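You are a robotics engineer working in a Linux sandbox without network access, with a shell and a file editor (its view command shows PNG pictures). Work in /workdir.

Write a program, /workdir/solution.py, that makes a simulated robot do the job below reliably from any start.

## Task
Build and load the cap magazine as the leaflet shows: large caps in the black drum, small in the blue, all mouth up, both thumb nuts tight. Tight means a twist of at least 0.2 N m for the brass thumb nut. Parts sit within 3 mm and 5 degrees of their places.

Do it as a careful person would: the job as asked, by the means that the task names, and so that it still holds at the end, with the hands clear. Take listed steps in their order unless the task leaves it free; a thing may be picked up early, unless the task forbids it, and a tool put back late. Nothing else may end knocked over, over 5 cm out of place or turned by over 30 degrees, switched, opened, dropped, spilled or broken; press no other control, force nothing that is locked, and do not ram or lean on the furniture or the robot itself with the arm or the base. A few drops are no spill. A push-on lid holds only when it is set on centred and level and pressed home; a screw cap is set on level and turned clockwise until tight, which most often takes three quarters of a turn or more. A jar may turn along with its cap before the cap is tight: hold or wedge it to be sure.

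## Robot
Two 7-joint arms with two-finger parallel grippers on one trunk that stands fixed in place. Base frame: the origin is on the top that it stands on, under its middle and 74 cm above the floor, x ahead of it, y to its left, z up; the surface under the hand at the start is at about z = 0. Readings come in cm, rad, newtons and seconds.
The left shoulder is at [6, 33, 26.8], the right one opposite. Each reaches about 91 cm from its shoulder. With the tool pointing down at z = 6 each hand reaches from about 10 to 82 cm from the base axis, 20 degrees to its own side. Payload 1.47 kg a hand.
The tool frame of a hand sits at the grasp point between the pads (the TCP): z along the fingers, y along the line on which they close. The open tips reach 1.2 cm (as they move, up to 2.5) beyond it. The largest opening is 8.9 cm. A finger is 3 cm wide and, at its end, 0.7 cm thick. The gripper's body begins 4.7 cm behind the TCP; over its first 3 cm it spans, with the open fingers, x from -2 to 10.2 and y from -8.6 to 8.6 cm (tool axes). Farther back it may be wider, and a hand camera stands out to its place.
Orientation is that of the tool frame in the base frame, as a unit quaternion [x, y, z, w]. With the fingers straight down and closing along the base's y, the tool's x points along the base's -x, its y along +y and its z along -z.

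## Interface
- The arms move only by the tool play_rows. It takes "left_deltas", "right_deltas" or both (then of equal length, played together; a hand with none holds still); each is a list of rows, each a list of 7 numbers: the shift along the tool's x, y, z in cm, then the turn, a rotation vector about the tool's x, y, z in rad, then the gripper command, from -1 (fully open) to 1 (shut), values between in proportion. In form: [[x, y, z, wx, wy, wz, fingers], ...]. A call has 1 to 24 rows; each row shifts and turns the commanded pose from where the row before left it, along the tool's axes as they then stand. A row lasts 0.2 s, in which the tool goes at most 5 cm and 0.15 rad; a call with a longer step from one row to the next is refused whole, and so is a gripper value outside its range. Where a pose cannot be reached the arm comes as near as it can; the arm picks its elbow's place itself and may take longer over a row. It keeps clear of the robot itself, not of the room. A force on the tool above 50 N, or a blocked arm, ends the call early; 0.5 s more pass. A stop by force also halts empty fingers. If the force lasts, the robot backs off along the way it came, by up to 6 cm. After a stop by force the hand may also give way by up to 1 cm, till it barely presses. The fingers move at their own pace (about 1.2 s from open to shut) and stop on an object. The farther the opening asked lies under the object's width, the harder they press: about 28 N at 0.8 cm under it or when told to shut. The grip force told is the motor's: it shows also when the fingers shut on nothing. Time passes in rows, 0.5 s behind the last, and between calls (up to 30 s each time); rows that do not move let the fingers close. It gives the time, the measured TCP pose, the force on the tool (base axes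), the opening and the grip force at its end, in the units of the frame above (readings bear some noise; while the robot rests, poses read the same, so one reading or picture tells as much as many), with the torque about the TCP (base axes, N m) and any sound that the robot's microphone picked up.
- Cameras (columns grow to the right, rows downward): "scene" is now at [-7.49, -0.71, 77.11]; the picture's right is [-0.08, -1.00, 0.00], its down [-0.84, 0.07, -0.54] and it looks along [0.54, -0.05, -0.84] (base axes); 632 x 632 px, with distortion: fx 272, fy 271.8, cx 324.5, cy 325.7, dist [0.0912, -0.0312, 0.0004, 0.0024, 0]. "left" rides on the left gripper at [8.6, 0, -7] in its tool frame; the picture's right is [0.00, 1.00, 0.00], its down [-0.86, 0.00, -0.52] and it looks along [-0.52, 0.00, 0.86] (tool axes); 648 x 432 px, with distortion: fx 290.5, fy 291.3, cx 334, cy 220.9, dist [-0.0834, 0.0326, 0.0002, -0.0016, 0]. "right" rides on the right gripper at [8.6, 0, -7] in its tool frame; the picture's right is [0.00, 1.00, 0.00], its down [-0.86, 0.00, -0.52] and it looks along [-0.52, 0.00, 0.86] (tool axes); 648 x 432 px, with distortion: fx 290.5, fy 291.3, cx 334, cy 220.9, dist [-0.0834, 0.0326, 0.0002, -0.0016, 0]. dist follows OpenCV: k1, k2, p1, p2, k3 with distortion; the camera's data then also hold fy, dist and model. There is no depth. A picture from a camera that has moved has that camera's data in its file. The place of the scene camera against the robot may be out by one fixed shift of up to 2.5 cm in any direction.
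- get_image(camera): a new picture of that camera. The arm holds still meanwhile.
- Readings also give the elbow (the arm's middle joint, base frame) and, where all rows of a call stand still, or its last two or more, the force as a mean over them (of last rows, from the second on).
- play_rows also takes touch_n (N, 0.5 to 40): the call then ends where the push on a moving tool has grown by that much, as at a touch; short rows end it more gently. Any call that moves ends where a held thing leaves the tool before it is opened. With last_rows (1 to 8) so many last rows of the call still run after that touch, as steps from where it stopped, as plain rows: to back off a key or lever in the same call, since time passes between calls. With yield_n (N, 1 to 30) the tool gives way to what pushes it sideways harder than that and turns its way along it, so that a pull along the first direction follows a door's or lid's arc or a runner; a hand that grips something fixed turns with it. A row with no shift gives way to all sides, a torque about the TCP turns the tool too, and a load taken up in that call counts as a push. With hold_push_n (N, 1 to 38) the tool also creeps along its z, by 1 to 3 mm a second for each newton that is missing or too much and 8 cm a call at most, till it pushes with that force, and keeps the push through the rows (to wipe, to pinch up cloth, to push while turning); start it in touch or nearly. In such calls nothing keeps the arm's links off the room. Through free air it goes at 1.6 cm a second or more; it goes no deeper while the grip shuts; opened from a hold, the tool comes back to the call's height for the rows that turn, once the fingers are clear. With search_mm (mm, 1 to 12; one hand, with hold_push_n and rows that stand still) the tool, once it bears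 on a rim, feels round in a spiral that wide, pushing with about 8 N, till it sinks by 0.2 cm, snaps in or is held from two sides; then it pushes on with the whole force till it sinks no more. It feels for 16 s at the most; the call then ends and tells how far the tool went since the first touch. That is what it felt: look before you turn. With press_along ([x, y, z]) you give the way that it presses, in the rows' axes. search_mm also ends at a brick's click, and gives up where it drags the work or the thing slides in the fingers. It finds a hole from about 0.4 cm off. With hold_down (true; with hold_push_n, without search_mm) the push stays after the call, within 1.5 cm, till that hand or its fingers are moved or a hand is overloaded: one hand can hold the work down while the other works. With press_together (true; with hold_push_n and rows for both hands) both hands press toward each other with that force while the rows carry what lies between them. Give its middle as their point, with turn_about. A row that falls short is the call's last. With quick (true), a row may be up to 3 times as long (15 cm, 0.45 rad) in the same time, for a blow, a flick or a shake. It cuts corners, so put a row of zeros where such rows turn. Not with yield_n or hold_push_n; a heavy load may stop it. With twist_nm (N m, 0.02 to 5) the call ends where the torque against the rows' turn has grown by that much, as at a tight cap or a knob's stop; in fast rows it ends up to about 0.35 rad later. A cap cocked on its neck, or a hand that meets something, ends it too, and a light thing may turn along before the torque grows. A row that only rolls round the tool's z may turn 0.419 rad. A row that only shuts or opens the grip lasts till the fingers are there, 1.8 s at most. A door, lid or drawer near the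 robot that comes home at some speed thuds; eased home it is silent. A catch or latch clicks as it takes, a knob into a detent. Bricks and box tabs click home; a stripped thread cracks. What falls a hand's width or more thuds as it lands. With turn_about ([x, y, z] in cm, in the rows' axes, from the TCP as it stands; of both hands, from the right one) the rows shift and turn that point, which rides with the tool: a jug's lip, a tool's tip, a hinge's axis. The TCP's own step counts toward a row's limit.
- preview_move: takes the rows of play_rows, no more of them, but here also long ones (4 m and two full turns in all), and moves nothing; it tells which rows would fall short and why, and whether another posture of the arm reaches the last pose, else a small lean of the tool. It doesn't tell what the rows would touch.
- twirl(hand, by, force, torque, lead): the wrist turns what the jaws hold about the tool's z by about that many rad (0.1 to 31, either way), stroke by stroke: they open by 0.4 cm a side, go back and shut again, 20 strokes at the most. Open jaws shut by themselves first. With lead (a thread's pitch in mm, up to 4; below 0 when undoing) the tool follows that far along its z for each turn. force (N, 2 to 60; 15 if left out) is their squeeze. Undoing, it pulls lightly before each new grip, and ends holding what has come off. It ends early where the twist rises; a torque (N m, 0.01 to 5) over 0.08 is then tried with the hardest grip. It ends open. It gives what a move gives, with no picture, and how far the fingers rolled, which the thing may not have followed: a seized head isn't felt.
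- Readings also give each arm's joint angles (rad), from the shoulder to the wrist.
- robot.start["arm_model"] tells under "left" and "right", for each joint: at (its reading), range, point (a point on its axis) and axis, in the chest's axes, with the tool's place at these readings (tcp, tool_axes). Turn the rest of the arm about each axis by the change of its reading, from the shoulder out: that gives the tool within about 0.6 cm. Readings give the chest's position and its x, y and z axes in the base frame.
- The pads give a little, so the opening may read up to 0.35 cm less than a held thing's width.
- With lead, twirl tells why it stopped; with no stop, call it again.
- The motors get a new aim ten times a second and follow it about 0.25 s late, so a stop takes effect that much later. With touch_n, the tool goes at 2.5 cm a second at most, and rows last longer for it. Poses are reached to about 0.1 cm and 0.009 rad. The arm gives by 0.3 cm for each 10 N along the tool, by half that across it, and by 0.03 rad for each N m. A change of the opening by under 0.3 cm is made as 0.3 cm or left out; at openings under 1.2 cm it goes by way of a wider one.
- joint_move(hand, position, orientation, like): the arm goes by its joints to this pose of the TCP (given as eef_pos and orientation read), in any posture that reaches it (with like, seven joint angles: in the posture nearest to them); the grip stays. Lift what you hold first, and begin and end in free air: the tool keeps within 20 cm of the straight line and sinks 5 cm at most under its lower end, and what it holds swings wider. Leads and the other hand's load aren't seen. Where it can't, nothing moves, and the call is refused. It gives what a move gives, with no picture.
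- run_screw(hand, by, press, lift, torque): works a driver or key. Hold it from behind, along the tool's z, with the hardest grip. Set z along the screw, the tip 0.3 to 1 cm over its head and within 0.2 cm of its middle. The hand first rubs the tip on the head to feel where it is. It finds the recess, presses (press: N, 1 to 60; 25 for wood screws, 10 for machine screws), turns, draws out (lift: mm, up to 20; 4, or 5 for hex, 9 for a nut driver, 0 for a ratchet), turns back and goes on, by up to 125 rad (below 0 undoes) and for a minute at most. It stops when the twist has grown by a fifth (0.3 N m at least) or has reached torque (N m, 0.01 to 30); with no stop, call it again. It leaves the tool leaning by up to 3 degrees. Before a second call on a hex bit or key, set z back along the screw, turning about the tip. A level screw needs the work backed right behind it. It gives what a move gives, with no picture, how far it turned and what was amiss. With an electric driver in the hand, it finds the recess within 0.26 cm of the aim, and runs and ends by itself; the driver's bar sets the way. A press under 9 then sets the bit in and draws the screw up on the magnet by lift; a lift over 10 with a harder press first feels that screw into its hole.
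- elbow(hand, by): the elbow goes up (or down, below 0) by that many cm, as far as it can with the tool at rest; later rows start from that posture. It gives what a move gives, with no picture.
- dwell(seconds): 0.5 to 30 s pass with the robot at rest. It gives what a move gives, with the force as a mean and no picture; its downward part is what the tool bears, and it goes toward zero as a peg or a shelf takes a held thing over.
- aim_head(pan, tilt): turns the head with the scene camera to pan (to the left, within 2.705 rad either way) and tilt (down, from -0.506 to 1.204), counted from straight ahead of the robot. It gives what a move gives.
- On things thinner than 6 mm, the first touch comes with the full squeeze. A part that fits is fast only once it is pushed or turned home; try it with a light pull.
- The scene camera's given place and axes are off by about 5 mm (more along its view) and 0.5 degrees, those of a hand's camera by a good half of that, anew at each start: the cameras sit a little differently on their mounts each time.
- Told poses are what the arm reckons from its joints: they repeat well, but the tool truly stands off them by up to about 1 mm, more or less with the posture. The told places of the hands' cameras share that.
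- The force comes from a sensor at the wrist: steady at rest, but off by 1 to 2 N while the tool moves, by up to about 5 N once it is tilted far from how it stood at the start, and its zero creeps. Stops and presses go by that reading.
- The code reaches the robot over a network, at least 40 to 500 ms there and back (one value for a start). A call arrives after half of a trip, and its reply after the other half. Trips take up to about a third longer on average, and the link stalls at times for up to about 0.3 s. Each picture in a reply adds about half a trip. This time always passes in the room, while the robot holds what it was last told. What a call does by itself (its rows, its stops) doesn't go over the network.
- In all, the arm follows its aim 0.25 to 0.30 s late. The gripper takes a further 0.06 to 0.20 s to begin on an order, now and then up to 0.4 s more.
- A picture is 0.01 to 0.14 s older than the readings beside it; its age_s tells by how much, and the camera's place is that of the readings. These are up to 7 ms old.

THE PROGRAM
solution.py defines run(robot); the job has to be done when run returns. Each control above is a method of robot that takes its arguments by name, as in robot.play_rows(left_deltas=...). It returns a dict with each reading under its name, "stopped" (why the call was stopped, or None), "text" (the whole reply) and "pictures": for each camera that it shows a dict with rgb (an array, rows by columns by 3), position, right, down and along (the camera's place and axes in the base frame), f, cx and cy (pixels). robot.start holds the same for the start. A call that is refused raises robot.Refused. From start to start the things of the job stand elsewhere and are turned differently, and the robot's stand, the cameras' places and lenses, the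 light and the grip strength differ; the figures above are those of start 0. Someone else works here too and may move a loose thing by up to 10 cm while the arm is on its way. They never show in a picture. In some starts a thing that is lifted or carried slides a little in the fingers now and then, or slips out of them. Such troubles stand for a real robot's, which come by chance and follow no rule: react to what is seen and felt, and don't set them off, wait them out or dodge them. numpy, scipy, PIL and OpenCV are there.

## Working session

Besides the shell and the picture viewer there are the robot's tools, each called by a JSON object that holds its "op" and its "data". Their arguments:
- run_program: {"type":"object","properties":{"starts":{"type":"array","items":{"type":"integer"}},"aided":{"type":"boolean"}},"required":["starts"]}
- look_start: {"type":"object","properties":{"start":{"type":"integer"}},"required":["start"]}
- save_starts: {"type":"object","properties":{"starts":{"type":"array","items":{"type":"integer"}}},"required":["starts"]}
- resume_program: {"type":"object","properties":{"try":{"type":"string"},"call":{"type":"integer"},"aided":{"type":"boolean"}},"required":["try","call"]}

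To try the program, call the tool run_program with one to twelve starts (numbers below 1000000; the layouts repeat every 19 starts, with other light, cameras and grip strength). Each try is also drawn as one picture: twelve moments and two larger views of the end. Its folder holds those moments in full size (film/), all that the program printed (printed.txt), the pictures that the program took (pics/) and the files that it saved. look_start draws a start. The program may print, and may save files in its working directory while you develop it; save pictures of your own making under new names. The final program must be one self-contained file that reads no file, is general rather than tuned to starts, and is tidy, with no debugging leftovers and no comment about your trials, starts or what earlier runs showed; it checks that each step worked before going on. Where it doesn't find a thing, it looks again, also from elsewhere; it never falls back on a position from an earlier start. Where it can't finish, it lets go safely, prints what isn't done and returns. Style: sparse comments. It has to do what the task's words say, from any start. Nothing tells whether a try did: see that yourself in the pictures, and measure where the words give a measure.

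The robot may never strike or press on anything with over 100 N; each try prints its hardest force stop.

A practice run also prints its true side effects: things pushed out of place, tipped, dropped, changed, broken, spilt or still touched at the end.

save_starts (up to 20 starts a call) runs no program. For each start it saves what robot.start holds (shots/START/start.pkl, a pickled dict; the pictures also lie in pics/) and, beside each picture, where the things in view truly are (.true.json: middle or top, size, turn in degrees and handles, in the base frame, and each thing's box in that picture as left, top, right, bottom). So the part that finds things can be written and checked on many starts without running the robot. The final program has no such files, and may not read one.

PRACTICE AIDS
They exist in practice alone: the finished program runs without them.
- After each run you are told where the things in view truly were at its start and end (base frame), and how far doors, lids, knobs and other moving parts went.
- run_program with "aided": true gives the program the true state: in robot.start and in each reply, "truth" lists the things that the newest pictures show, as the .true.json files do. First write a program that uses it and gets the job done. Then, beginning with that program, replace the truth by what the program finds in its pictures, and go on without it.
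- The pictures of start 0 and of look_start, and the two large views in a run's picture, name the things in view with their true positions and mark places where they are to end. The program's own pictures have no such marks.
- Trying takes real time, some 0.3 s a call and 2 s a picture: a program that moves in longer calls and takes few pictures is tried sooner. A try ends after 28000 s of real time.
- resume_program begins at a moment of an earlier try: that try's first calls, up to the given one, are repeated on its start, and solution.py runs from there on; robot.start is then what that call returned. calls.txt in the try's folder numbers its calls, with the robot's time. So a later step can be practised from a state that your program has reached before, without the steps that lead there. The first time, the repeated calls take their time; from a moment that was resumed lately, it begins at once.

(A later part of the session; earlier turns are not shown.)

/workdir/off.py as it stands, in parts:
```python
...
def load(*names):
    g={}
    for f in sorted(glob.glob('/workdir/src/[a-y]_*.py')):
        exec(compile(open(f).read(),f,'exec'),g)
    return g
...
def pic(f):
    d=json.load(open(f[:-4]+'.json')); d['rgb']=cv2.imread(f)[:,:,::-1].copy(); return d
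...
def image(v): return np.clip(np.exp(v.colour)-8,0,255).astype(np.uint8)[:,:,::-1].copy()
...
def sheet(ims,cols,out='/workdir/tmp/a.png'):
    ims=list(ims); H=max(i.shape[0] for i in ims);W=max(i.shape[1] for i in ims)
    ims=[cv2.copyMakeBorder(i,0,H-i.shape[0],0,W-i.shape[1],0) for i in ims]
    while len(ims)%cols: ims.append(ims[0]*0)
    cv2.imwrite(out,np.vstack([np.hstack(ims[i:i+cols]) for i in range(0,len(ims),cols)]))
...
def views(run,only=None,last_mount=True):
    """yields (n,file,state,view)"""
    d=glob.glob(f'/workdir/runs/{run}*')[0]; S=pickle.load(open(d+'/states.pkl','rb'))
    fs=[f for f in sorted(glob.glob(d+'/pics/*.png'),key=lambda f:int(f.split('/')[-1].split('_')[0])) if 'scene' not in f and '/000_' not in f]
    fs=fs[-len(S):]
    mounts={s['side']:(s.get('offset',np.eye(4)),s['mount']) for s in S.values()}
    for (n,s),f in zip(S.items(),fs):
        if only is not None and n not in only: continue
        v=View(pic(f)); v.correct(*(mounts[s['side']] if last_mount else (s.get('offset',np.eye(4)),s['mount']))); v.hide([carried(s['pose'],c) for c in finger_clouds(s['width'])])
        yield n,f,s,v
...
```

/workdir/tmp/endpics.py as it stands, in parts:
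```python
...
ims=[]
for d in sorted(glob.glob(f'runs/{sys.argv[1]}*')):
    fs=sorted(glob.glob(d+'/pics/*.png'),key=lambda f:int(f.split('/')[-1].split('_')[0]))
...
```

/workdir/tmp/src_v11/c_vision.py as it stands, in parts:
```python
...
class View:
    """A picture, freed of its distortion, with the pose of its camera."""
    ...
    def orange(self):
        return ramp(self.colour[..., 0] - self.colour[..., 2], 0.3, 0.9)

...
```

{"op": "run_program", "data": {"starts": [1012,1013,1014,1015,1016,1017,1018,1019,1020,1021,1022,1023], "aided": false}}

```text
start 1012: the program ran to its end; ended at 1006 s after 313 calls; force stops 0; side effects: none; picture: runs/041_start1012/film.png
truly, at the start (base frame, cm): black drum middle [49.6, 14.7, 1.3], turned 93.0 degrees; large weld cap middle [36.3, 16.1, 1.0], turned 28.0 degrees; large weld cap middle [33.0, 28.7, 1.0], turned -63.0 degrees; large weld cap middle [26.5, 1.4, 1.0], turned -176.0 degrees; large weld cap middle [29.7, 32.8, 1.0], turned 15.0 degrees; large weld cap middle [23.9, -13.2, 1.0], turned 81.0 degrees; large weld cap middle [18.3, -4.2, 1.0], turned -144.0 degrees; blue drum middle [52.7, -27.1, 1.3], turned 104.0 degrees; small weld cap middle [22.8, 6.2, 0.8], turned 137.0 degrees; small weld cap middle [14.8, -16.2, 0.8], turned -42.0 degrees; small weld cap middle [20.6, -11.4, 0.8], turned 52.0 degrees; small weld cap middle [21.5, -22.1, 0.8], turned -112.0 degrees; small weld cap middle [19.0, -26.0, 0.8], turned 160.0 degrees; small weld cap middle [13.3, -5.9, 0.8], turned 20.0 degrees; clear cover middle [50.5, -4.1, 1.6], turned -79.0 degrees; brass thumb nut middle [37.3, 37.3, 0.9], turned -74.0 degrees
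truly, at the end (base frame, cm): black drum middle [35.0, 2.6, 2.7], turned 90.0 degrees; large weld cap middle [31.9, 0.8, 2.7], turned 17.0 degrees; large weld cap middle [32.0, 4.4, 2.7], turned -75.0 degrees; large weld cap middle [38.1, 0.8, 2.7], turned 133.0 degrees; large weld cap middle [35.1, 6.2, 2.7], turned -15.0 degrees; large weld cap middle [35.0, -1.0, 2.7], turned 115.0 degrees; large weld cap middle [38.2, 4.4, 2.7], turned -164.0 degrees; blue drum middle [35.0, -8.6, 2.7], turned 150.0 degrees; small weld cap middle [35.0, -5.0, 2.7], turned 105.0 degrees; small weld cap middle [31.8, -10.4, 2.7], turned -71.0 degrees; small weld cap middle [38.1, -6.8, 2.7], turned 31.0 degrees; small weld cap middle [31.9, -6.8, 2.7], turned -121.0 degrees; small weld cap middle [35.0, -12.2, 2.7], turned -176.0 degrees; small weld cap middle [38.1, -10.4, 2.7], turned -8.0 degrees; clear cover middle [35.0, -3.1, 5.6], turned -90.0 degrees; brass thumb nut middle [35.0, -8.6, 5.5], turned -159.0 degrees
The magazine is built and loaded, and both thumb nuts are tight.

start 1013: the program ran to its end; ended at 752 s after 330 calls; force stops 0; side effects: none; picture: runs/041_start1013/film.png
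truly, at the start (base frame, cm): black drum middle [47.2, 15.5, 1.3], turned -76.0 degrees; large weld cap middle [27.1, 4.7, 1.0], turned 58.0 degrees; large weld cap middle [35.8, 27.0, 1.0], turned -6.0 degrees; large weld cap middle [41.7, 7.0, 1.0], turned 76.0 degrees; large weld cap middle [23.6, -11.1, 1.0], turned 39.0 degrees; large weld cap middle [43.4, -0.3, 1.0], turned 91.0 degrees; blue drum middle [44.4, -30.7, 1.3], turned 161.0 degrees; small weld cap middle [42.5, -22.0, 0.8], turned 162.0 degrees; small weld cap middle [16.6, -16.5, 0.8], turned 47.0 degrees; small weld cap middle [20.7, -27.7, 0.8], turned -35.0 degrees; small weld cap middle [20.0, -15.6, 0.8], turned 44.0 degrees; small weld cap middle [48.8, -42.4, 0.8], turned -29.0 degrees; small weld cap middle [19.4, -8.2, 0.8], turned -152.0 degrees; clear cover middle [51.7, -8.5, 1.6], turned -94.0 degrees; brass thumb nut middle [26.3, -18.5, 0.9], turned 46.0 degrees; brass thumb nut middle [17.1, -0.8, 0.9], turned 67.0 degrees
truly, at the end (base frame, cm): black drum middle [35.0, -2.4, 2.7], turned -89.0 degrees; large weld cap middle [31.8, -0.6, 2.7], turned 45.0 degrees; large weld cap middle [34.9, 1.2, 2.7], turned -107.0 degrees; large weld cap middle [38.0, -0.6, 2.7], turned -16.0 degrees; large weld cap middle [31.9, -4.3, 2.7], turned 61.0 degrees; large weld cap middle [35.0, -6.0, 2.7], turned 29.0 degrees; large weld cap middle [38.2, -4.2, 2.7], turned 91.0 degrees; blue drum middle [35.0, -13.6, 2.7], turned -150.0 degrees; small weld cap middle [38.1, -11.8, 2.7], turned -120.0 degrees; small weld cap middle [38.1, -15.4, 2.7], turned -12.0 degrees; small weld cap middle [31.8, -11.8, 2.7], turned -1.0 degrees; small weld cap middle [35.0, -17.2, 2.7], turned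 17.0 degrees; small weld cap middle [34.9, -10.0, 2.7], turned -170.0 degrees; clear cover middle [35.0, -8.0, 5.6], turned -90.0 degrees; brass thumb nut middle [35.0, -2.4, 5.5], turned 40.0 degrees; brass thumb nut middle [35.0, -13.6, 5.5], turned 12.0 degrees
The magazine is built and loaded, and both thumb nuts are tight.

start 1014: the program ran to its end; ended at 841 s after 326 calls; force stops 0; side effects: none; picture: runs/041_start1014/film.png
truly, at the start (base frame, cm): black drum middle [48.6, 27.3, 1.3], turned -38.0 degrees; large weld cap middle [37.7, 29.2, 1.0], turned -156.0 degrees; large weld cap middle [36.9, 38.9, 1.0], turned -158.0 degrees; large weld cap middle [20.0, -6.7, 1.0], turned 152.0 degrees; large weld cap middle [21.5, 8.5, 1.0], turned 68.0 degrees; large weld cap middle [16.0, 10.7, 1.0], turned 86.0 degrees; large weld cap middle [19.9, 32.5, 1.0], turned 97.0 degrees; blue drum middle [48.5, -11.3, 1.3], turned -171.0 degrees; small weld cap middle [15.9, -22.4, 0.8], turned 166.0 degrees; small weld cap middle [9.4, -6.3, 0.8], turned 23.0 degrees; small weld cap middle [24.7, -25.9, 0.8], turned -11.0 degrees; small weld cap middle [33.9, 20.8, 0.8], turned 151.0 degrees; small weld cap middle [43.8, -25.8, 0.8], turned -123.0 degrees; clear cover middle [49.2, 7.5, 1.6], turned -90.0 degrees; brass thumb nut middle [23.2, 14.0, 0.9], turned 124.0 degrees; brass thumb nut middle [26.8, 1.9, 0.9], turned -123.0 degrees
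truly, at the end (base frame, cm): black drum middle [35.0, 12.6, 2.7], turned -90.0 degrees; large weld cap middle [31.9, 10.8, 2.7], turned 163.0 degrees; large weld cap middle [31.9, 14.4, 2.7], turned 160.0 degrees; large weld cap middle [38.1, 14.4, 2.7], turned -175.0 degrees; large weld cap middle [35.0, 9.0, 2.7], turned 88.0 degrees; large weld cap middle [38.1, 10.8, 2.7], turned 113.0 degrees; large weld cap middle [35.0, 16.1, 2.7], turned 33.0 degrees; blue drum middle [35.0, 1.4, 2.7], turned -149.0 degrees; small weld cap middle [31.9, -0.5, 2.7], turned 166.0 degrees; small weld cap middle [38.1, -0.4, 2.7], turned 15.0 degrees; small weld cap middle [35.0, 5.0, 2.7], turned -33.0 degrees; small weld cap middle [31.9, 3.2, 2.7], turned -23.0 degrees; small weld cap middle [38.1, 3.3, 2.7], turned -111.0 degrees; clear cover middle [35.0, 7.0, 5.6], turned -90.0 degrees; brass thumb nut middle [35.0, 1.4, 5.5], turned 88.0 degrees; brass thumb nut middle [35.0, 12.6, 5.5], turned -139.0 degrees
The magazine is built and loaded, and both thumb nuts are tight.
On the way, 1 x: the thumb nut does not go into its place

start 1015: the program ran to its end; ended at 770 s after 329 calls; force stops 0; side effects: none; picture: runs/041_start1015/film.png
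truly, at the start (base frame, cm): black drum middle [29.5, 19.1, 1.3], turned 121.0 degrees; large weld cap middle [44.6, -10.7, 1.0], turned -9.0 degrees; large weld cap middle [44.6, 11.2, 1.0], turned 166.0 degrees; large weld cap middle [58.1, -17.4, 1.0], turned 80.0 degrees; large weld cap middle [52.9, -12.6, 1.0], turned -16.0 degrees; large weld cap middle [41.2, 5.2, 1.0], turned -168.0 degrees; large weld cap middle [31.7, -22.2, 1.0], turned -127.0 degrees; blue drum middle [80.1, 10.0, 1.3], turned -159.0 degrees; small weld cap middle [51.6, -7.3, 0.8], turned -94.0 degrees; small weld cap middle [76.6, -20.3, 0.8], turned -81.0 degrees; small weld cap middle [66.1, -11.9, 0.8], turned -3.0 degrees; small weld cap middle [71.3, -14.1, 0.8], turned 52.0 degrees; small weld cap middle [73.8, -21.3, 0.8], turned 0.0 degrees; small weld cap middle [60.9, -13.6, 0.8], turned 10.0 degrees; clear cover middle [59.0, 12.3, 1.6], turned -4.0 degrees; brass thumb nut middle [66.1, -18.6, 0.9], turned -38.0 degrees
truly, at the end (base frame, cm): black drum middle [52.4, 0.0, 2.7], turned 121.0 degrees; large weld cap middle [50.5, 3.1, 2.7], turned 9.0 degrees; large weld cap middle [54.3, -3.1, 2.7], turned 154.0 degrees; large weld cap middle [50.7, -3.2, 2.7], turned 44.0 degrees; large weld cap middle [56.0, 0.1, 2.7], turned -13.0 degrees; large weld cap middle [54.2, 3.2, 2.7], turned -153.0 degrees; large weld cap middle [48.8, -0.1, 2.7], turned -93.0 degrees; blue drum middle [63.6, 0.0, 2.7], turned -180.0 degrees; small weld cap middle [67.2, 0.1, 2.7], turned -30.0 degrees; small weld cap middle [65.4, -3.1, 2.7], turned -98.0 degrees; small weld cap middle [61.8, 3.2, 2.7], turned 10.0 degrees; small weld cap middle [61.8, -3.0, 2.7], turned 63.0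 degrees; small weld cap middle [65.4, 3.2, 2.7], turned 33.0 degrees; small weld cap middle [60.0, 0.0, 2.7], turned 6.0 degrees; clear cover middle [58.0, 0.0, 5.6], turned 0.0 degrees; brass thumb nut middle [52.4, 0.0, 5.5], turned -49.0 degrees
The magazine is built and loaded, and both thumb nuts are tight.

start 1016: the program ran to its end; ended at 901 s after 407 calls; force stops 0; side effects: none; picture: runs/041_start1016/film.png
truly, at the start (base frame, cm): black drum middle [70.1, -7.3, 1.3], turned -122.0 degrees; large weld cap middle [82.9, 14.6, 1.0], turned 111.0 degrees; large weld cap middle [64.1, -18.8, 1.0], turned -112.0 degrees; large weld cap middle [51.5, 23.6, 1.0], turned 19.0 degrees; large weld cap middle [83.4, 8.4, 1.0], turned 86.0 degrees; large weld cap middle [63.2, 8.9, 1.0], turned 108.0 degrees; large weld cap middle [58.8, 14.2, 1.0], turned -89.0 degrees; blue drum middle [25.7, -15.0, 1.3], turned 77.0 degrees; small weld cap middle [66.2, 17.5, 0.8], turned -98.0 degrees; small weld cap middle [32.9, 20.5, 0.8], turned 78.0 degrees; small weld cap middle [44.4, 8.4, 0.8], turned -47.0 degrees; small weld cap middle [39.5, 15.6, 0.8], turned 152.0 degrees; small weld cap middle [47.8, 8.6, 0.8], turned 41.0 degrees; small weld cap middle [16.7, 0.8, 0.8], turned -76.0 degrees; clear cover middle [46.2, -12.6, 1.6], turned -9.0 degrees; brass thumb nut middle [33.0, 28.2, 0.9], turned 62.0 degrees
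truly, at the end (base frame, cm): black drum middle [57.6, 0.0, 2.7], turned -120.0 degrees; large weld cap middle [61.1, 0.0, 2.7], turned 150.0 degrees; large weld cap middle [55.8, 3.1, 2.7], turned -78.0 degrees; large weld cap middle [59.4, -3.1, 2.7], turned -18.0 degrees; large weld cap middle [59.3, 3.1, 2.7], turned 135.0 degrees; large weld cap middle [55.8, -3.2, 2.7], turned 73.0 degrees; large weld cap middle [53.9, -0.1, 2.7], turned -104.0 degrees; blue drum middle [46.4, 0.0, 2.7], turned 60.0 degrees; small weld cap middle [44.5, -3.1, 2.7], turned -124.0 degrees; small weld cap middle [44.6, 3.1, 2.7], turned 59.0 degrees; small weld cap middle [48.1, -3.1, 2.7], turned -18.0 degrees; small weld cap middle [48.2, 3.1, 2.7], turned 138.0 degrees; small weld cap middle [49.9, 0.0, 2.7], turned 41.0 degrees; small weld cap middle [42.7, 0.0, 2.7], turned -47.0 degrees; clear cover middle [52.0, 0.0, 5.6], turned 0.0 degrees; brass thumb nut middle [57.6, 0.0, 5.5], turned 8.0 degrees
The magazine is built and loaded, and both thumb nuts are tight.
On the way, 1 x: stopped in row 3 (left hand): the held thing left the tool; the commanded pose is now the measured one

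start 1017: the program ran to its end; ended at 849 s after 309 calls; force stops 0; side effects: none; picture: runs/041_start1017/film.png
truly, at the start (base frame, cm): black drum middle [51.3, 16.0, 1.3], turned 42.0 degrees; large weld cap middle [27.8, -2.9, 1.0], turned -138.0 degrees; large weld cap middle [39.4, 21.9, 1.0], turned -111.0 degrees; large weld cap middle [27.3, -9.0, 1.0], turned 30.0 degrees; large weld cap middle [20.9, 23.6, 1.0], turned -14.0 degrees; large weld cap middle [14.2, -4.3, 1.0], turned -88.0 degrees; large weld cap middle [20.3, 7.9, 1.0], turned -132.0 degrees; blue drum middle [45.8, -28.1, 1.3], turned -67.0 degrees; small weld cap middle [28.3, -42.7, 0.8], turned -136.0 degrees; small weld cap middle [18.2, -11.3, 0.8], turned 80.0 degrees; small weld cap middle [13.0, -15.7, 0.8], turned -111.0 degrees; small weld cap middle [12.7, -25.1, 0.8], turned 72.0 degrees; small weld cap middle [22.8, -9.7, 0.8], turned -56.0 degrees; clear cover middle [51.6, -5.5, 1.6], turned -85.0 degrees; brass thumb nut middle [21.5, 0.9, 0.9], turned -170.0 degrees; brass thumb nut middle [43.9, -41.6, 0.9], turned -98.0 degrees
truly, at the end (base frame, cm): black drum middle [35.0, -2.4, 2.7], turned 30.0 degrees; large weld cap middle [35.0, 1.2, 2.7], turned 161.0 degrees; large weld cap middle [31.9, -4.2, 2.7], turned -129.0 degrees; large weld cap middle [31.8, -0.6, 2.7], turned -14.0 degrees; large weld cap middle [38.1, -0.5, 2.7], turned -1.0 degrees; large weld cap middle [35.0, -5.9, 2.7], turned 178.0 degrees; large weld cap middle [38.1, -4.2, 2.7], turned -168.0 degrees; blue drum middle [35.0, -13.6, 2.7], turned -30.0 degrees; small weld cap middle [31.9, -11.7, 2.7], turned 52.0 degrees; small weld cap middle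 [38.2, -15.4, 2.7], turned -53.0 degrees; small weld cap middle [35.1, -17.2, 2.7], turned 84.0 degrees; small weld cap middle [38.2, -11.8, 2.7], turned -70.0 degrees; small weld cap middle [35.1, -10.0, 2.7], turned -148.0 degrees; clear cover middle [35.0, -8.0, 5.6], turned -90.0 degrees; brass thumb nut middle [35.0, -2.4, 5.5], turned 150.0 degrees; brass thumb nut middle [35.0, -13.6, 5.5], turned -77.0 degrees
The magazine is built and loaded, and both thumb nuts are tight.

start 1018: the program ran to its end; ended at 891 s after 350 calls; force stops 0; side effects: none; picture: runs/041_start1018/film.png
truly, at the start (base frame, cm): black drum middle [47.9, 20.6, 1.3], turned -6.0 degrees; large weld cap middle [42.9, 11.7, 1.0], turned 11.0 degrees; large weld cap middle [20.4, 1.6, 1.0], turned -6.0 degrees; large weld cap middle [13.0, -2.8, 1.0], turned -96.0 degrees; large weld cap middle [20.0, 19.8, 1.0], turned -11.0 degrees; large weld cap middle [36.1, 22.2, 1.0], turned 180.0 degrees; large weld cap middle [20.7, 8.5, 1.0], turned 174.0 degrees; blue drum middle [51.9, -27.7, 1.3], turned -152.0 degrees; small weld cap middle [37.2, -25.0, 0.8], turned 143.0 degrees; clear cover middle [49.5, -2.8, 1.6], turned -77.0 degrees; brass thumb nut middle [14.4, -19.9, 0.9], turned 108.0 degrees; brass thumb nut middle [37.2, -17.6, 0.9], turned -153.0 degrees; small cap holder middle [28.5, -25.5, 0.7], turned -90.0 degrees; large cap holder middle [28.5, 19.5, 0.8], turned -90.0 degrees; leaflet middle [71.2, -3.3, 13.3], turned -90.0 degrees
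truly, at the end (base frame, cm): black drum middle [35.0, 2.6, 2.7], turned -30.0 degrees; large weld cap middle [38.2, 0.7, 2.7], turned 17.0 degrees; large weld cap middle [35.0, -1.0, 2.7], turned -30.0 degrees; large weld cap middle [35.1, 6.2, 2.7], turned -121.0 degrees; large weld cap middle [38.2, 4.4, 2.7], turned 165.0 degrees; large weld cap middle [31.9, 0.8, 2.7], turned 171.0 degrees; blue drum middle [35.0, -8.6, 2.7], turned -90.0 degrees; small weld cap middle [31.8, -6.9, 2.7], turned -152.0 degrees; small weld cap middle [35.0, -5.1, 2.7], turned 49.0 degrees; small weld cap middle [38.1, -6.8, 2.7], turned -35.0 degrees; small weld cap middle [38.1, -10.4, 2.7], turned -68.0 degrees; small weld cap middle [31.9, -10.4, 2.7], turned 179.0 degrees; small weld cap middle [35.0, -12.2, 2.7], turned 34.0 degrees; clear cover middle [35.0, -3.0, 5.6], turned -90.0 degrees; brass thumb nut middle [35.0, 2.6, 5.5], turned 84.0 degrees; brass thumb nut middle [35.0, -8.6, 5.5], turned 171.0 degrees
The magazine is built and loaded, and both thumb nuts are tight.
On the way, 1 x: stopped in row 3 (right hand): the held thing left the tool; the commanded pose is now the measured one

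start 1019: the program ran to its end; ended at 811 s after 337 calls; force stops 0; side effects: none; picture: runs/041_start1019/film.png
truly, at the start (base frame, cm): black drum middle [18.6, 2.7, 1.3], turned -165.0 degrees; large weld cap middle [36.5, 17.0, 1.0], turned 145.0 degrees; large weld cap middle [33.9, 20.4, 1.0], turned -92.0 degrees; large weld cap middle [41.4, 14.0, 1.0], turned -40.0 degrees; large weld cap middle [0.5, 12.3, 1.0], turned -100.0 degrees; large weld cap middle [6.7, 10.6, 1.0], turned 108.0 degrees; large weld cap middle [24.2, 29.9, 1.0], turned -32.0 degrees; blue drum middle [36.3, -22.0, 1.3], turned -83.0 degrees; small weld cap middle [19.3, -9.6, 0.8], turned -67.0 degrees; small weld cap middle [17.9, -5.9, 0.8], turned -175.0 degrees; small weld cap middle [21.5, -16.0, 0.8], turned 177.0 degrees; small weld cap middle [17.9, -13.5, 0.8], turned 100.0 degrees; small weld cap middle [45.5, -25.2, 0.8], turned -6.0 degrees; small weld cap middle [2.6, -24.5, 0.8], turned 125.0 degrees; clear cover middle [42.9, -0.5, 1.6], turned -97.0 degrees; brass thumb nut middle [12.6, -7.7, 0.9], turned -63.0 degrees
truly, at the end (base frame, cm): black drum middle [30.0, 2.6, 2.7], turned -149.0 degrees; large weld cap middle [33.2, 0.8, 2.7], turned 142.0 degrees; large weld cap middle [26.9, 0.7, 2.7], turned -104.0 degrees; large weld cap middle [30.1, -1.0, 2.7], turned -37.0 degrees; large weld cap middle [29.9, 6.2, 2.7], turned -15.0 degrees; large weld cap middle [26.8, 4.3, 2.7], turned 75.0 degrees; large weld cap middle [33.0, 4.4, 2.7], turned -13.0 degrees; blue drum middle [30.0, -8.6, 2.7], turned -29.0 degrees; small weld cap middle [33.1, -6.8, 2.7], turned -56.0 degrees; small weld cap middle [26.9, -6.9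, 2.7], turned 146.0 degrees; small weld cap middle [26.9, -10.5, 2.7], turned -23.0 degrees; clear cover middle [30.0, -3.0, 5.6], turned -90.0 degrees; brass thumb nut middle [30.0, -8.6, 5.5], turned -113.0 degrees; brass thumb nut middle [30.0, 2.6, 5.5], turned 155.0 degrees
The magazine is built and loaded, and both thumb nuts are tight.
On the way, 1 x: the small cap is too near the robot

start 1020: the program ran to its end; ended at 798 s after 310 calls; force stops 0; side effects: none; picture: runs/041_start1020/film.png
truly, at the start (base frame, cm): black drum middle [71.5, -15.4, 1.3], turned -26.0 degrees; large weld cap middle [75.5, 21.6, 1.0], turned 26.0 degrees; large weld cap middle [81.7, -0.9, 1.0], turned 142.0 degrees; large weld cap middle [83.3, 20.5, 1.0], turned -82.0 degrees; large weld cap middle [62.4, 12.9, 1.0], turned -169.0 degrees; large weld cap middle [71.5, -0.7, 1.0], turned -151.0 degrees; large weld cap middle [61.2, 20.0, 1.0], turned -9.0 degrees; blue drum middle [29.0, 24.9, 1.3], turned -88.0 degrees; small weld cap middle [45.0, 10.7, 0.8], turned 56.0 degrees; small weld cap middle [41.1, 10.8, 0.8], turned -49.0 degrees; small weld cap middle [62.0, 7.1, 0.8], turned -125.0 degrees; small weld cap middle [36.4, -16.2, 0.8], turned 11.0 degrees; small weld cap middle [45.1, 16.0, 0.8], turned -175.0 degrees; clear cover middle [52.2, -16.4, 1.6], turned 178.0 degrees; brass thumb nut middle [67.6, 18.8, 0.9], turned 22.0 degrees; brass thumb nut middle [49.5, 8.3, 0.9], turned -73.0 degrees
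truly, at the end (base frame, cm): black drum middle [57.6, 0.0, 2.7], turned -1.0 degrees; large weld cap middle [59.4, -3.1, 2.7], turned -5.0 degrees; large weld cap middle [61.2, 0.0, 2.7], turned -178.0 degrees; large weld cap middle [59.4, 3.1, 2.7], turned -56.0 degrees; large weld cap middle [54.0, 0.1, 2.7], turned 179.0 degrees; large weld cap middle [55.8, -3.1, 2.7], turned 134.0 degrees; large weld cap middle [55.8, 3.2, 2.7], turned 4.0 degrees; blue drum middle [46.4, 0.0, 2.7], turned -121.0 degrees; small weld cap middle [50.0, -0.1, 2.7], turned 37.0 degrees; small weld cap middle [44.6, 3.1, 2.7], turned 79.0 degrees; small weld cap middle [48.2, -3.2, 2.7], turned -59.0 degrees; small weld cap middle [42.8, 0.0, 2.7], turned -59.0 degrees; small weld cap middle [48.2, 3.1, 2.7], turned 31.0 degrees; small weld cap middle [44.5, -3.1, 2.7], turned 173.0 degrees; clear cover middle [52.0, 0.0, 5.6], turned 180.0 degrees; brass thumb nut middle [46.4, 0.0, 5.5], turned -29.0 degrees
The magazine is built and loaded, and both thumb nuts are tight.

start 1021: the program ran to its end; ended at 788 s after 302 calls; force stops 0; side effects: none; picture: runs/041_start1021/film.png
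truly, at the start (base frame, cm): black drum middle [51.1, 15.8, 1.3], turned 174.0 degrees; large weld cap middle [16.4, 20.1, 1.0], turned 65.0 degrees; large weld cap middle [21.0, 10.3, 1.0], turned -106.0 degrees; large weld cap middle [26.8, 24.4, 1.0], turned 175.0 degrees; large weld cap middle [45.1, 7.5, 1.0], turned 101.0 degrees; large weld cap middle [19.6, -5.7, 1.0], turned 49.0 degrees; large weld cap middle [20.0, 3.6, 1.0], turned 71.0 degrees; blue drum middle [46.6, -29.0, 1.3], turned -23.0 degrees; small weld cap middle [35.8, -28.0, 0.8], turned 76.0 degrees; small weld cap middle [11.9, -15.4, 0.8], turned -158.0 degrees; small weld cap middle [30.4, -39.0, 0.8], turned 50.0 degrees; small weld cap middle [22.6, -0.6, 0.8], turned 62.0 degrees; small weld cap middle [41.0, -41.6, 0.8], turned 151.0 degrees; small weld cap middle [21.7, -23.8, 0.8], turned -144.0 degrees; clear cover middle [49.4, -7.0, 1.6], turned -95.0 degrees; brass thumb nut middle [40.3, 10.3, 0.9], turned -152.0 degrees
truly, at the end (base frame, cm): black drum middle [35.0, -2.4, 2.7], turned 150.0 degrees; large weld cap middle [35.0, 1.1, 2.7], turned 23.0 degrees; large weld cap middle [38.1, -0.6, 2.7], turned -121.0 degrees; large weld cap middle [31.9, -0.6, 2.7], turned 142.0 degrees; large weld cap middle [38.1, -4.3, 2.7], turned 107.0 degrees; large weld cap middle [35.0, -6.1, 2.7], turned 29.0 degrees; large weld cap middle [31.8, -4.3, 2.7], turned 47.0 degrees; blue drum middle [35.0, -13.6, 2.7], turned 30.0 degrees; small weld cap middle [38.1, -11.8, 2.7], turned 106.0 degrees; small weld cap middle [38.0, -15.4, 2.7], turned -94.0 degrees; small weld cap middle [35.0, -10.0, 2.7], turned 28.0 degrees; small weld cap middle [34.9, -17.2, 2.7], turned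 -163.0 degrees; small weld cap middle [31.8, -11.8, 2.7], turned -154.0 degrees; clear cover middle [35.0, -8.1, 5.6], turned -90.0 degrees; brass thumb nut middle [35.0, -13.6, 5.5], turned 171.0 degrees; brass thumb nut middle [35.0, -2.4, 5.5], turned 179.0 degrees
The magazine is built and loaded, and both thumb nuts are tight.

start 1022: the program ran to its end; ended at 871 s after 315 calls; force stops 0; side effects: none; picture: runs/041_start1022/film.png
truly, at the start (base frame, cm): black drum middle [45.1, 22.5, 1.3], turned 141.0 degrees; large weld cap middle [29.2, 32.1, 1.0], turned 118.0 degrees; large weld cap middle [22.8, 7.1, 1.0], turned -164.0 degrees; large weld cap middle [15.7, 28.5, 1.0], turned -122.0 degrees; large weld cap middle [5.8, 12.2, 1.0], turned -101.0 degrees; large weld cap middle [18.3, 3.9, 1.0], turned 95.0 degrees; large weld cap middle [10.6, -3.6, 1.0], turned 159.0 degrees; blue drum middle [46.1, -32.2, 1.3], turned -157.0 degrees; small weld cap middle [11.4, -15.6, 0.8], turned 89.0 degrees; small weld cap middle [35.8, -19.1, 0.8], turned -72.0 degrees; small weld cap middle [10.1, -25.0, 0.8], turned -92.0 degrees; small weld cap middle [36.8, -34.0, 0.8], turned 152.0 degrees; small weld cap middle [16.5, -25.9, 0.8], turned 84.0 degrees; small weld cap middle [15.5, -16.9, 0.8], turned -109.0 degrees; clear cover middle [43.9, -4.3, 1.6], turned -76.0 degrees; brass thumb nut middle [21.0, -13.0, 0.9], turned -31.0 degrees
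truly, at the end (base frame, cm): black drum middle [30.0, 2.6, 2.7], turned 150.0 degrees; large weld cap middle [33.1, 0.8, 2.7], turned 75.0 degrees; large weld cap middle [30.0, 6.2, 2.7], turned 137.0 degrees; large weld cap middle [26.9, 4.5, 2.7], turned -135.0 degrees; large weld cap middle [33.1, 4.4, 2.7], turned -60.0 degrees; large weld cap middle [30.0, -1.0, 2.7], turned 111.0 degrees; large weld cap middle [26.9, 0.8, 2.7], turned 170.0 degrees; blue drum middle [30.0, -8.6, 2.7], turned -89.0 degrees; small weld cap middle [33.1, -10.3, 2.7], turned 151.0 degrees; small weld cap middle [29.9, -5.0, 2.7], turned -70.0 degrees; small weld cap middle [30.1, -12.2, 2.7], turned 118.0 degrees; clear cover middle [30.0, -3.0, 5.6], turned -90.0 degrees; brass thumb nut middle [30.0, 2.6, 5.5], turned -55.0 degrees; brass thumb nut middle [30.0, -8.6, 5.5], turned 2.0 degrees
The magazine is built and loaded, and both thumb nuts are tight.

start 1023: the program ran to its end; ended at 968 s after 310 calls; force stops 0; side effects: none; picture: runs/041_start1023/film.png
truly, at the start (base frame, cm): black drum middle [42.7, 29.3, 1.3], turned -30.0 degrees; large weld cap middle [10.8, 22.3, 1.0], turned -140.0 degrees; large weld cap middle [44.7, 43.5, 1.0], turned 116.0 degrees; large weld cap middle [34.7, 45.0, 1.0], turned 121.0 degrees; large weld cap middle [18.0, 36.1, 1.0], turned 82.0 degrees; large weld cap middle [23.4, 10.4, 1.0], turned 12.0 degrees; large weld cap middle [28.3, 46.9, 1.0], turned 100.0 degrees; blue drum middle [46.8, -16.8, 1.3], turned 30.0 degrees; small weld cap middle [41.6, -5.9, 0.8], turned -105.0 degrees; small weld cap middle [20.9, -25.0, 0.8], turned 0.0 degrees; small weld cap middle [35.2, -9.2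, 0.8], turned -119.0 degrees; small weld cap middle [9.9, -17.7, 0.8], turned 124.0 degrees; small weld cap middle [17.8, 0.8, 0.8], turned -18.0 degrees; small weld cap middle [20.3, -13.5, 0.8], turned 161.0 degrees; clear cover middle [50.1, 4.4, 1.6], turned -88.0 degrees; brass thumb nut middle [11.7, 5.1, 0.9], turned 133.0 degrees
truly, at the end (base frame, cm): black drum middle [35.0, 12.6, 2.7], turned -30.0 degrees; large weld cap middle [35.1, 16.2, 2.7], turned -175.0 degrees; large weld cap middle [38.1, 10.8, 2.7], turned 78.0 degrees; large weld cap middle [31.9, 10.8, 2.7], turned 61.0 degrees; large weld cap middle [31.9, 14.4, 2.7], turned 17.0 degrees; large weld cap middle [35.0, 9.0, 2.7], turned 31.0 degrees; large weld cap middle [38.2, 14.4, 2.7], turned 47.0 degrees; blue drum middle [35.0, 1.4, 2.7], turned 29.0 degrees; small weld cap middle [35.0, -2.2, 2.7], turned -120.0 degrees; small weld cap middle [38.1, -0.5, 2.7], turned 90.0 degrees; small weld cap middle [38.2, 3.2, 2.7], turned -104.0 degrees; small weld cap middle [31.9, -0.3, 2.7], turned 112.0 degrees; small weld cap middle [35.0, 5.0, 2.7], turned 0.0 degrees; small weld cap middle [31.9, 3.2, 2.7], turned 143.0 degrees; clear cover middle [35.0, 7.0, 5.6], turned -90.0 degrees; brass thumb nut middle [35.0, 1.4, 5.5], turned 140.0 degrees
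The magazine is built and loaded, and both thumb nuts are tight.
```

```bash
cd /workdir && cat > tmp/endpics2.py <<'E'
import sys; sys.path.insert(0,'/workdir')
from off import *
ims=[]
for d in sorted(glob.glob(f'runs/{sys.argv[1]}*')):
    fs=sorted(glob.glob(d+'/pics/*.png'),key=lambda f:int(f.split('/')[-1].split('_')[0]))
    v=View(pic(fs[-1])); im=image(v)
    m=cv2.morphologyEx(v.orange.astype(np.uint8),cv2.MORPH_OPEN,np.ones((3,3)))
    big=cv2.dilate(m,np.ones((61,61)))
    n,lab,st,_=cv2.connectedComponentsWithStats(big)
    k=1+st[1:,4].argmax()
    b=np.argwhere((lab==k)&(m>0))[:,::-1]
    (cx,cy),(w,h),a=cv2.minAreaRect(b.astype(np.float32))
    if w<h: w,h,a=h,w,a+90
    s=min(470/max(w,1),1.9); M=cv2.getRotationMatrix2D((cx,cy),a,s); M[:,2]+=(250-cx,150-cy)
    o=cv2.warpAffine(im,M,(500,300),flags=cv2.INTER_CUBIC); o=(255*(o/255)**.75).astype(np.uint8)
    cv2.putText(o,d.split('start')[1],(4,18),0,.6,(0,0,0),3); cv2.putText(o,d.split('start')[1],(4,18),0,.6,(255,255,255),1); ims.append(o)
sheet(ims,3)
E
python tmp/endpics2.py 041
```

```text
(no output)
```

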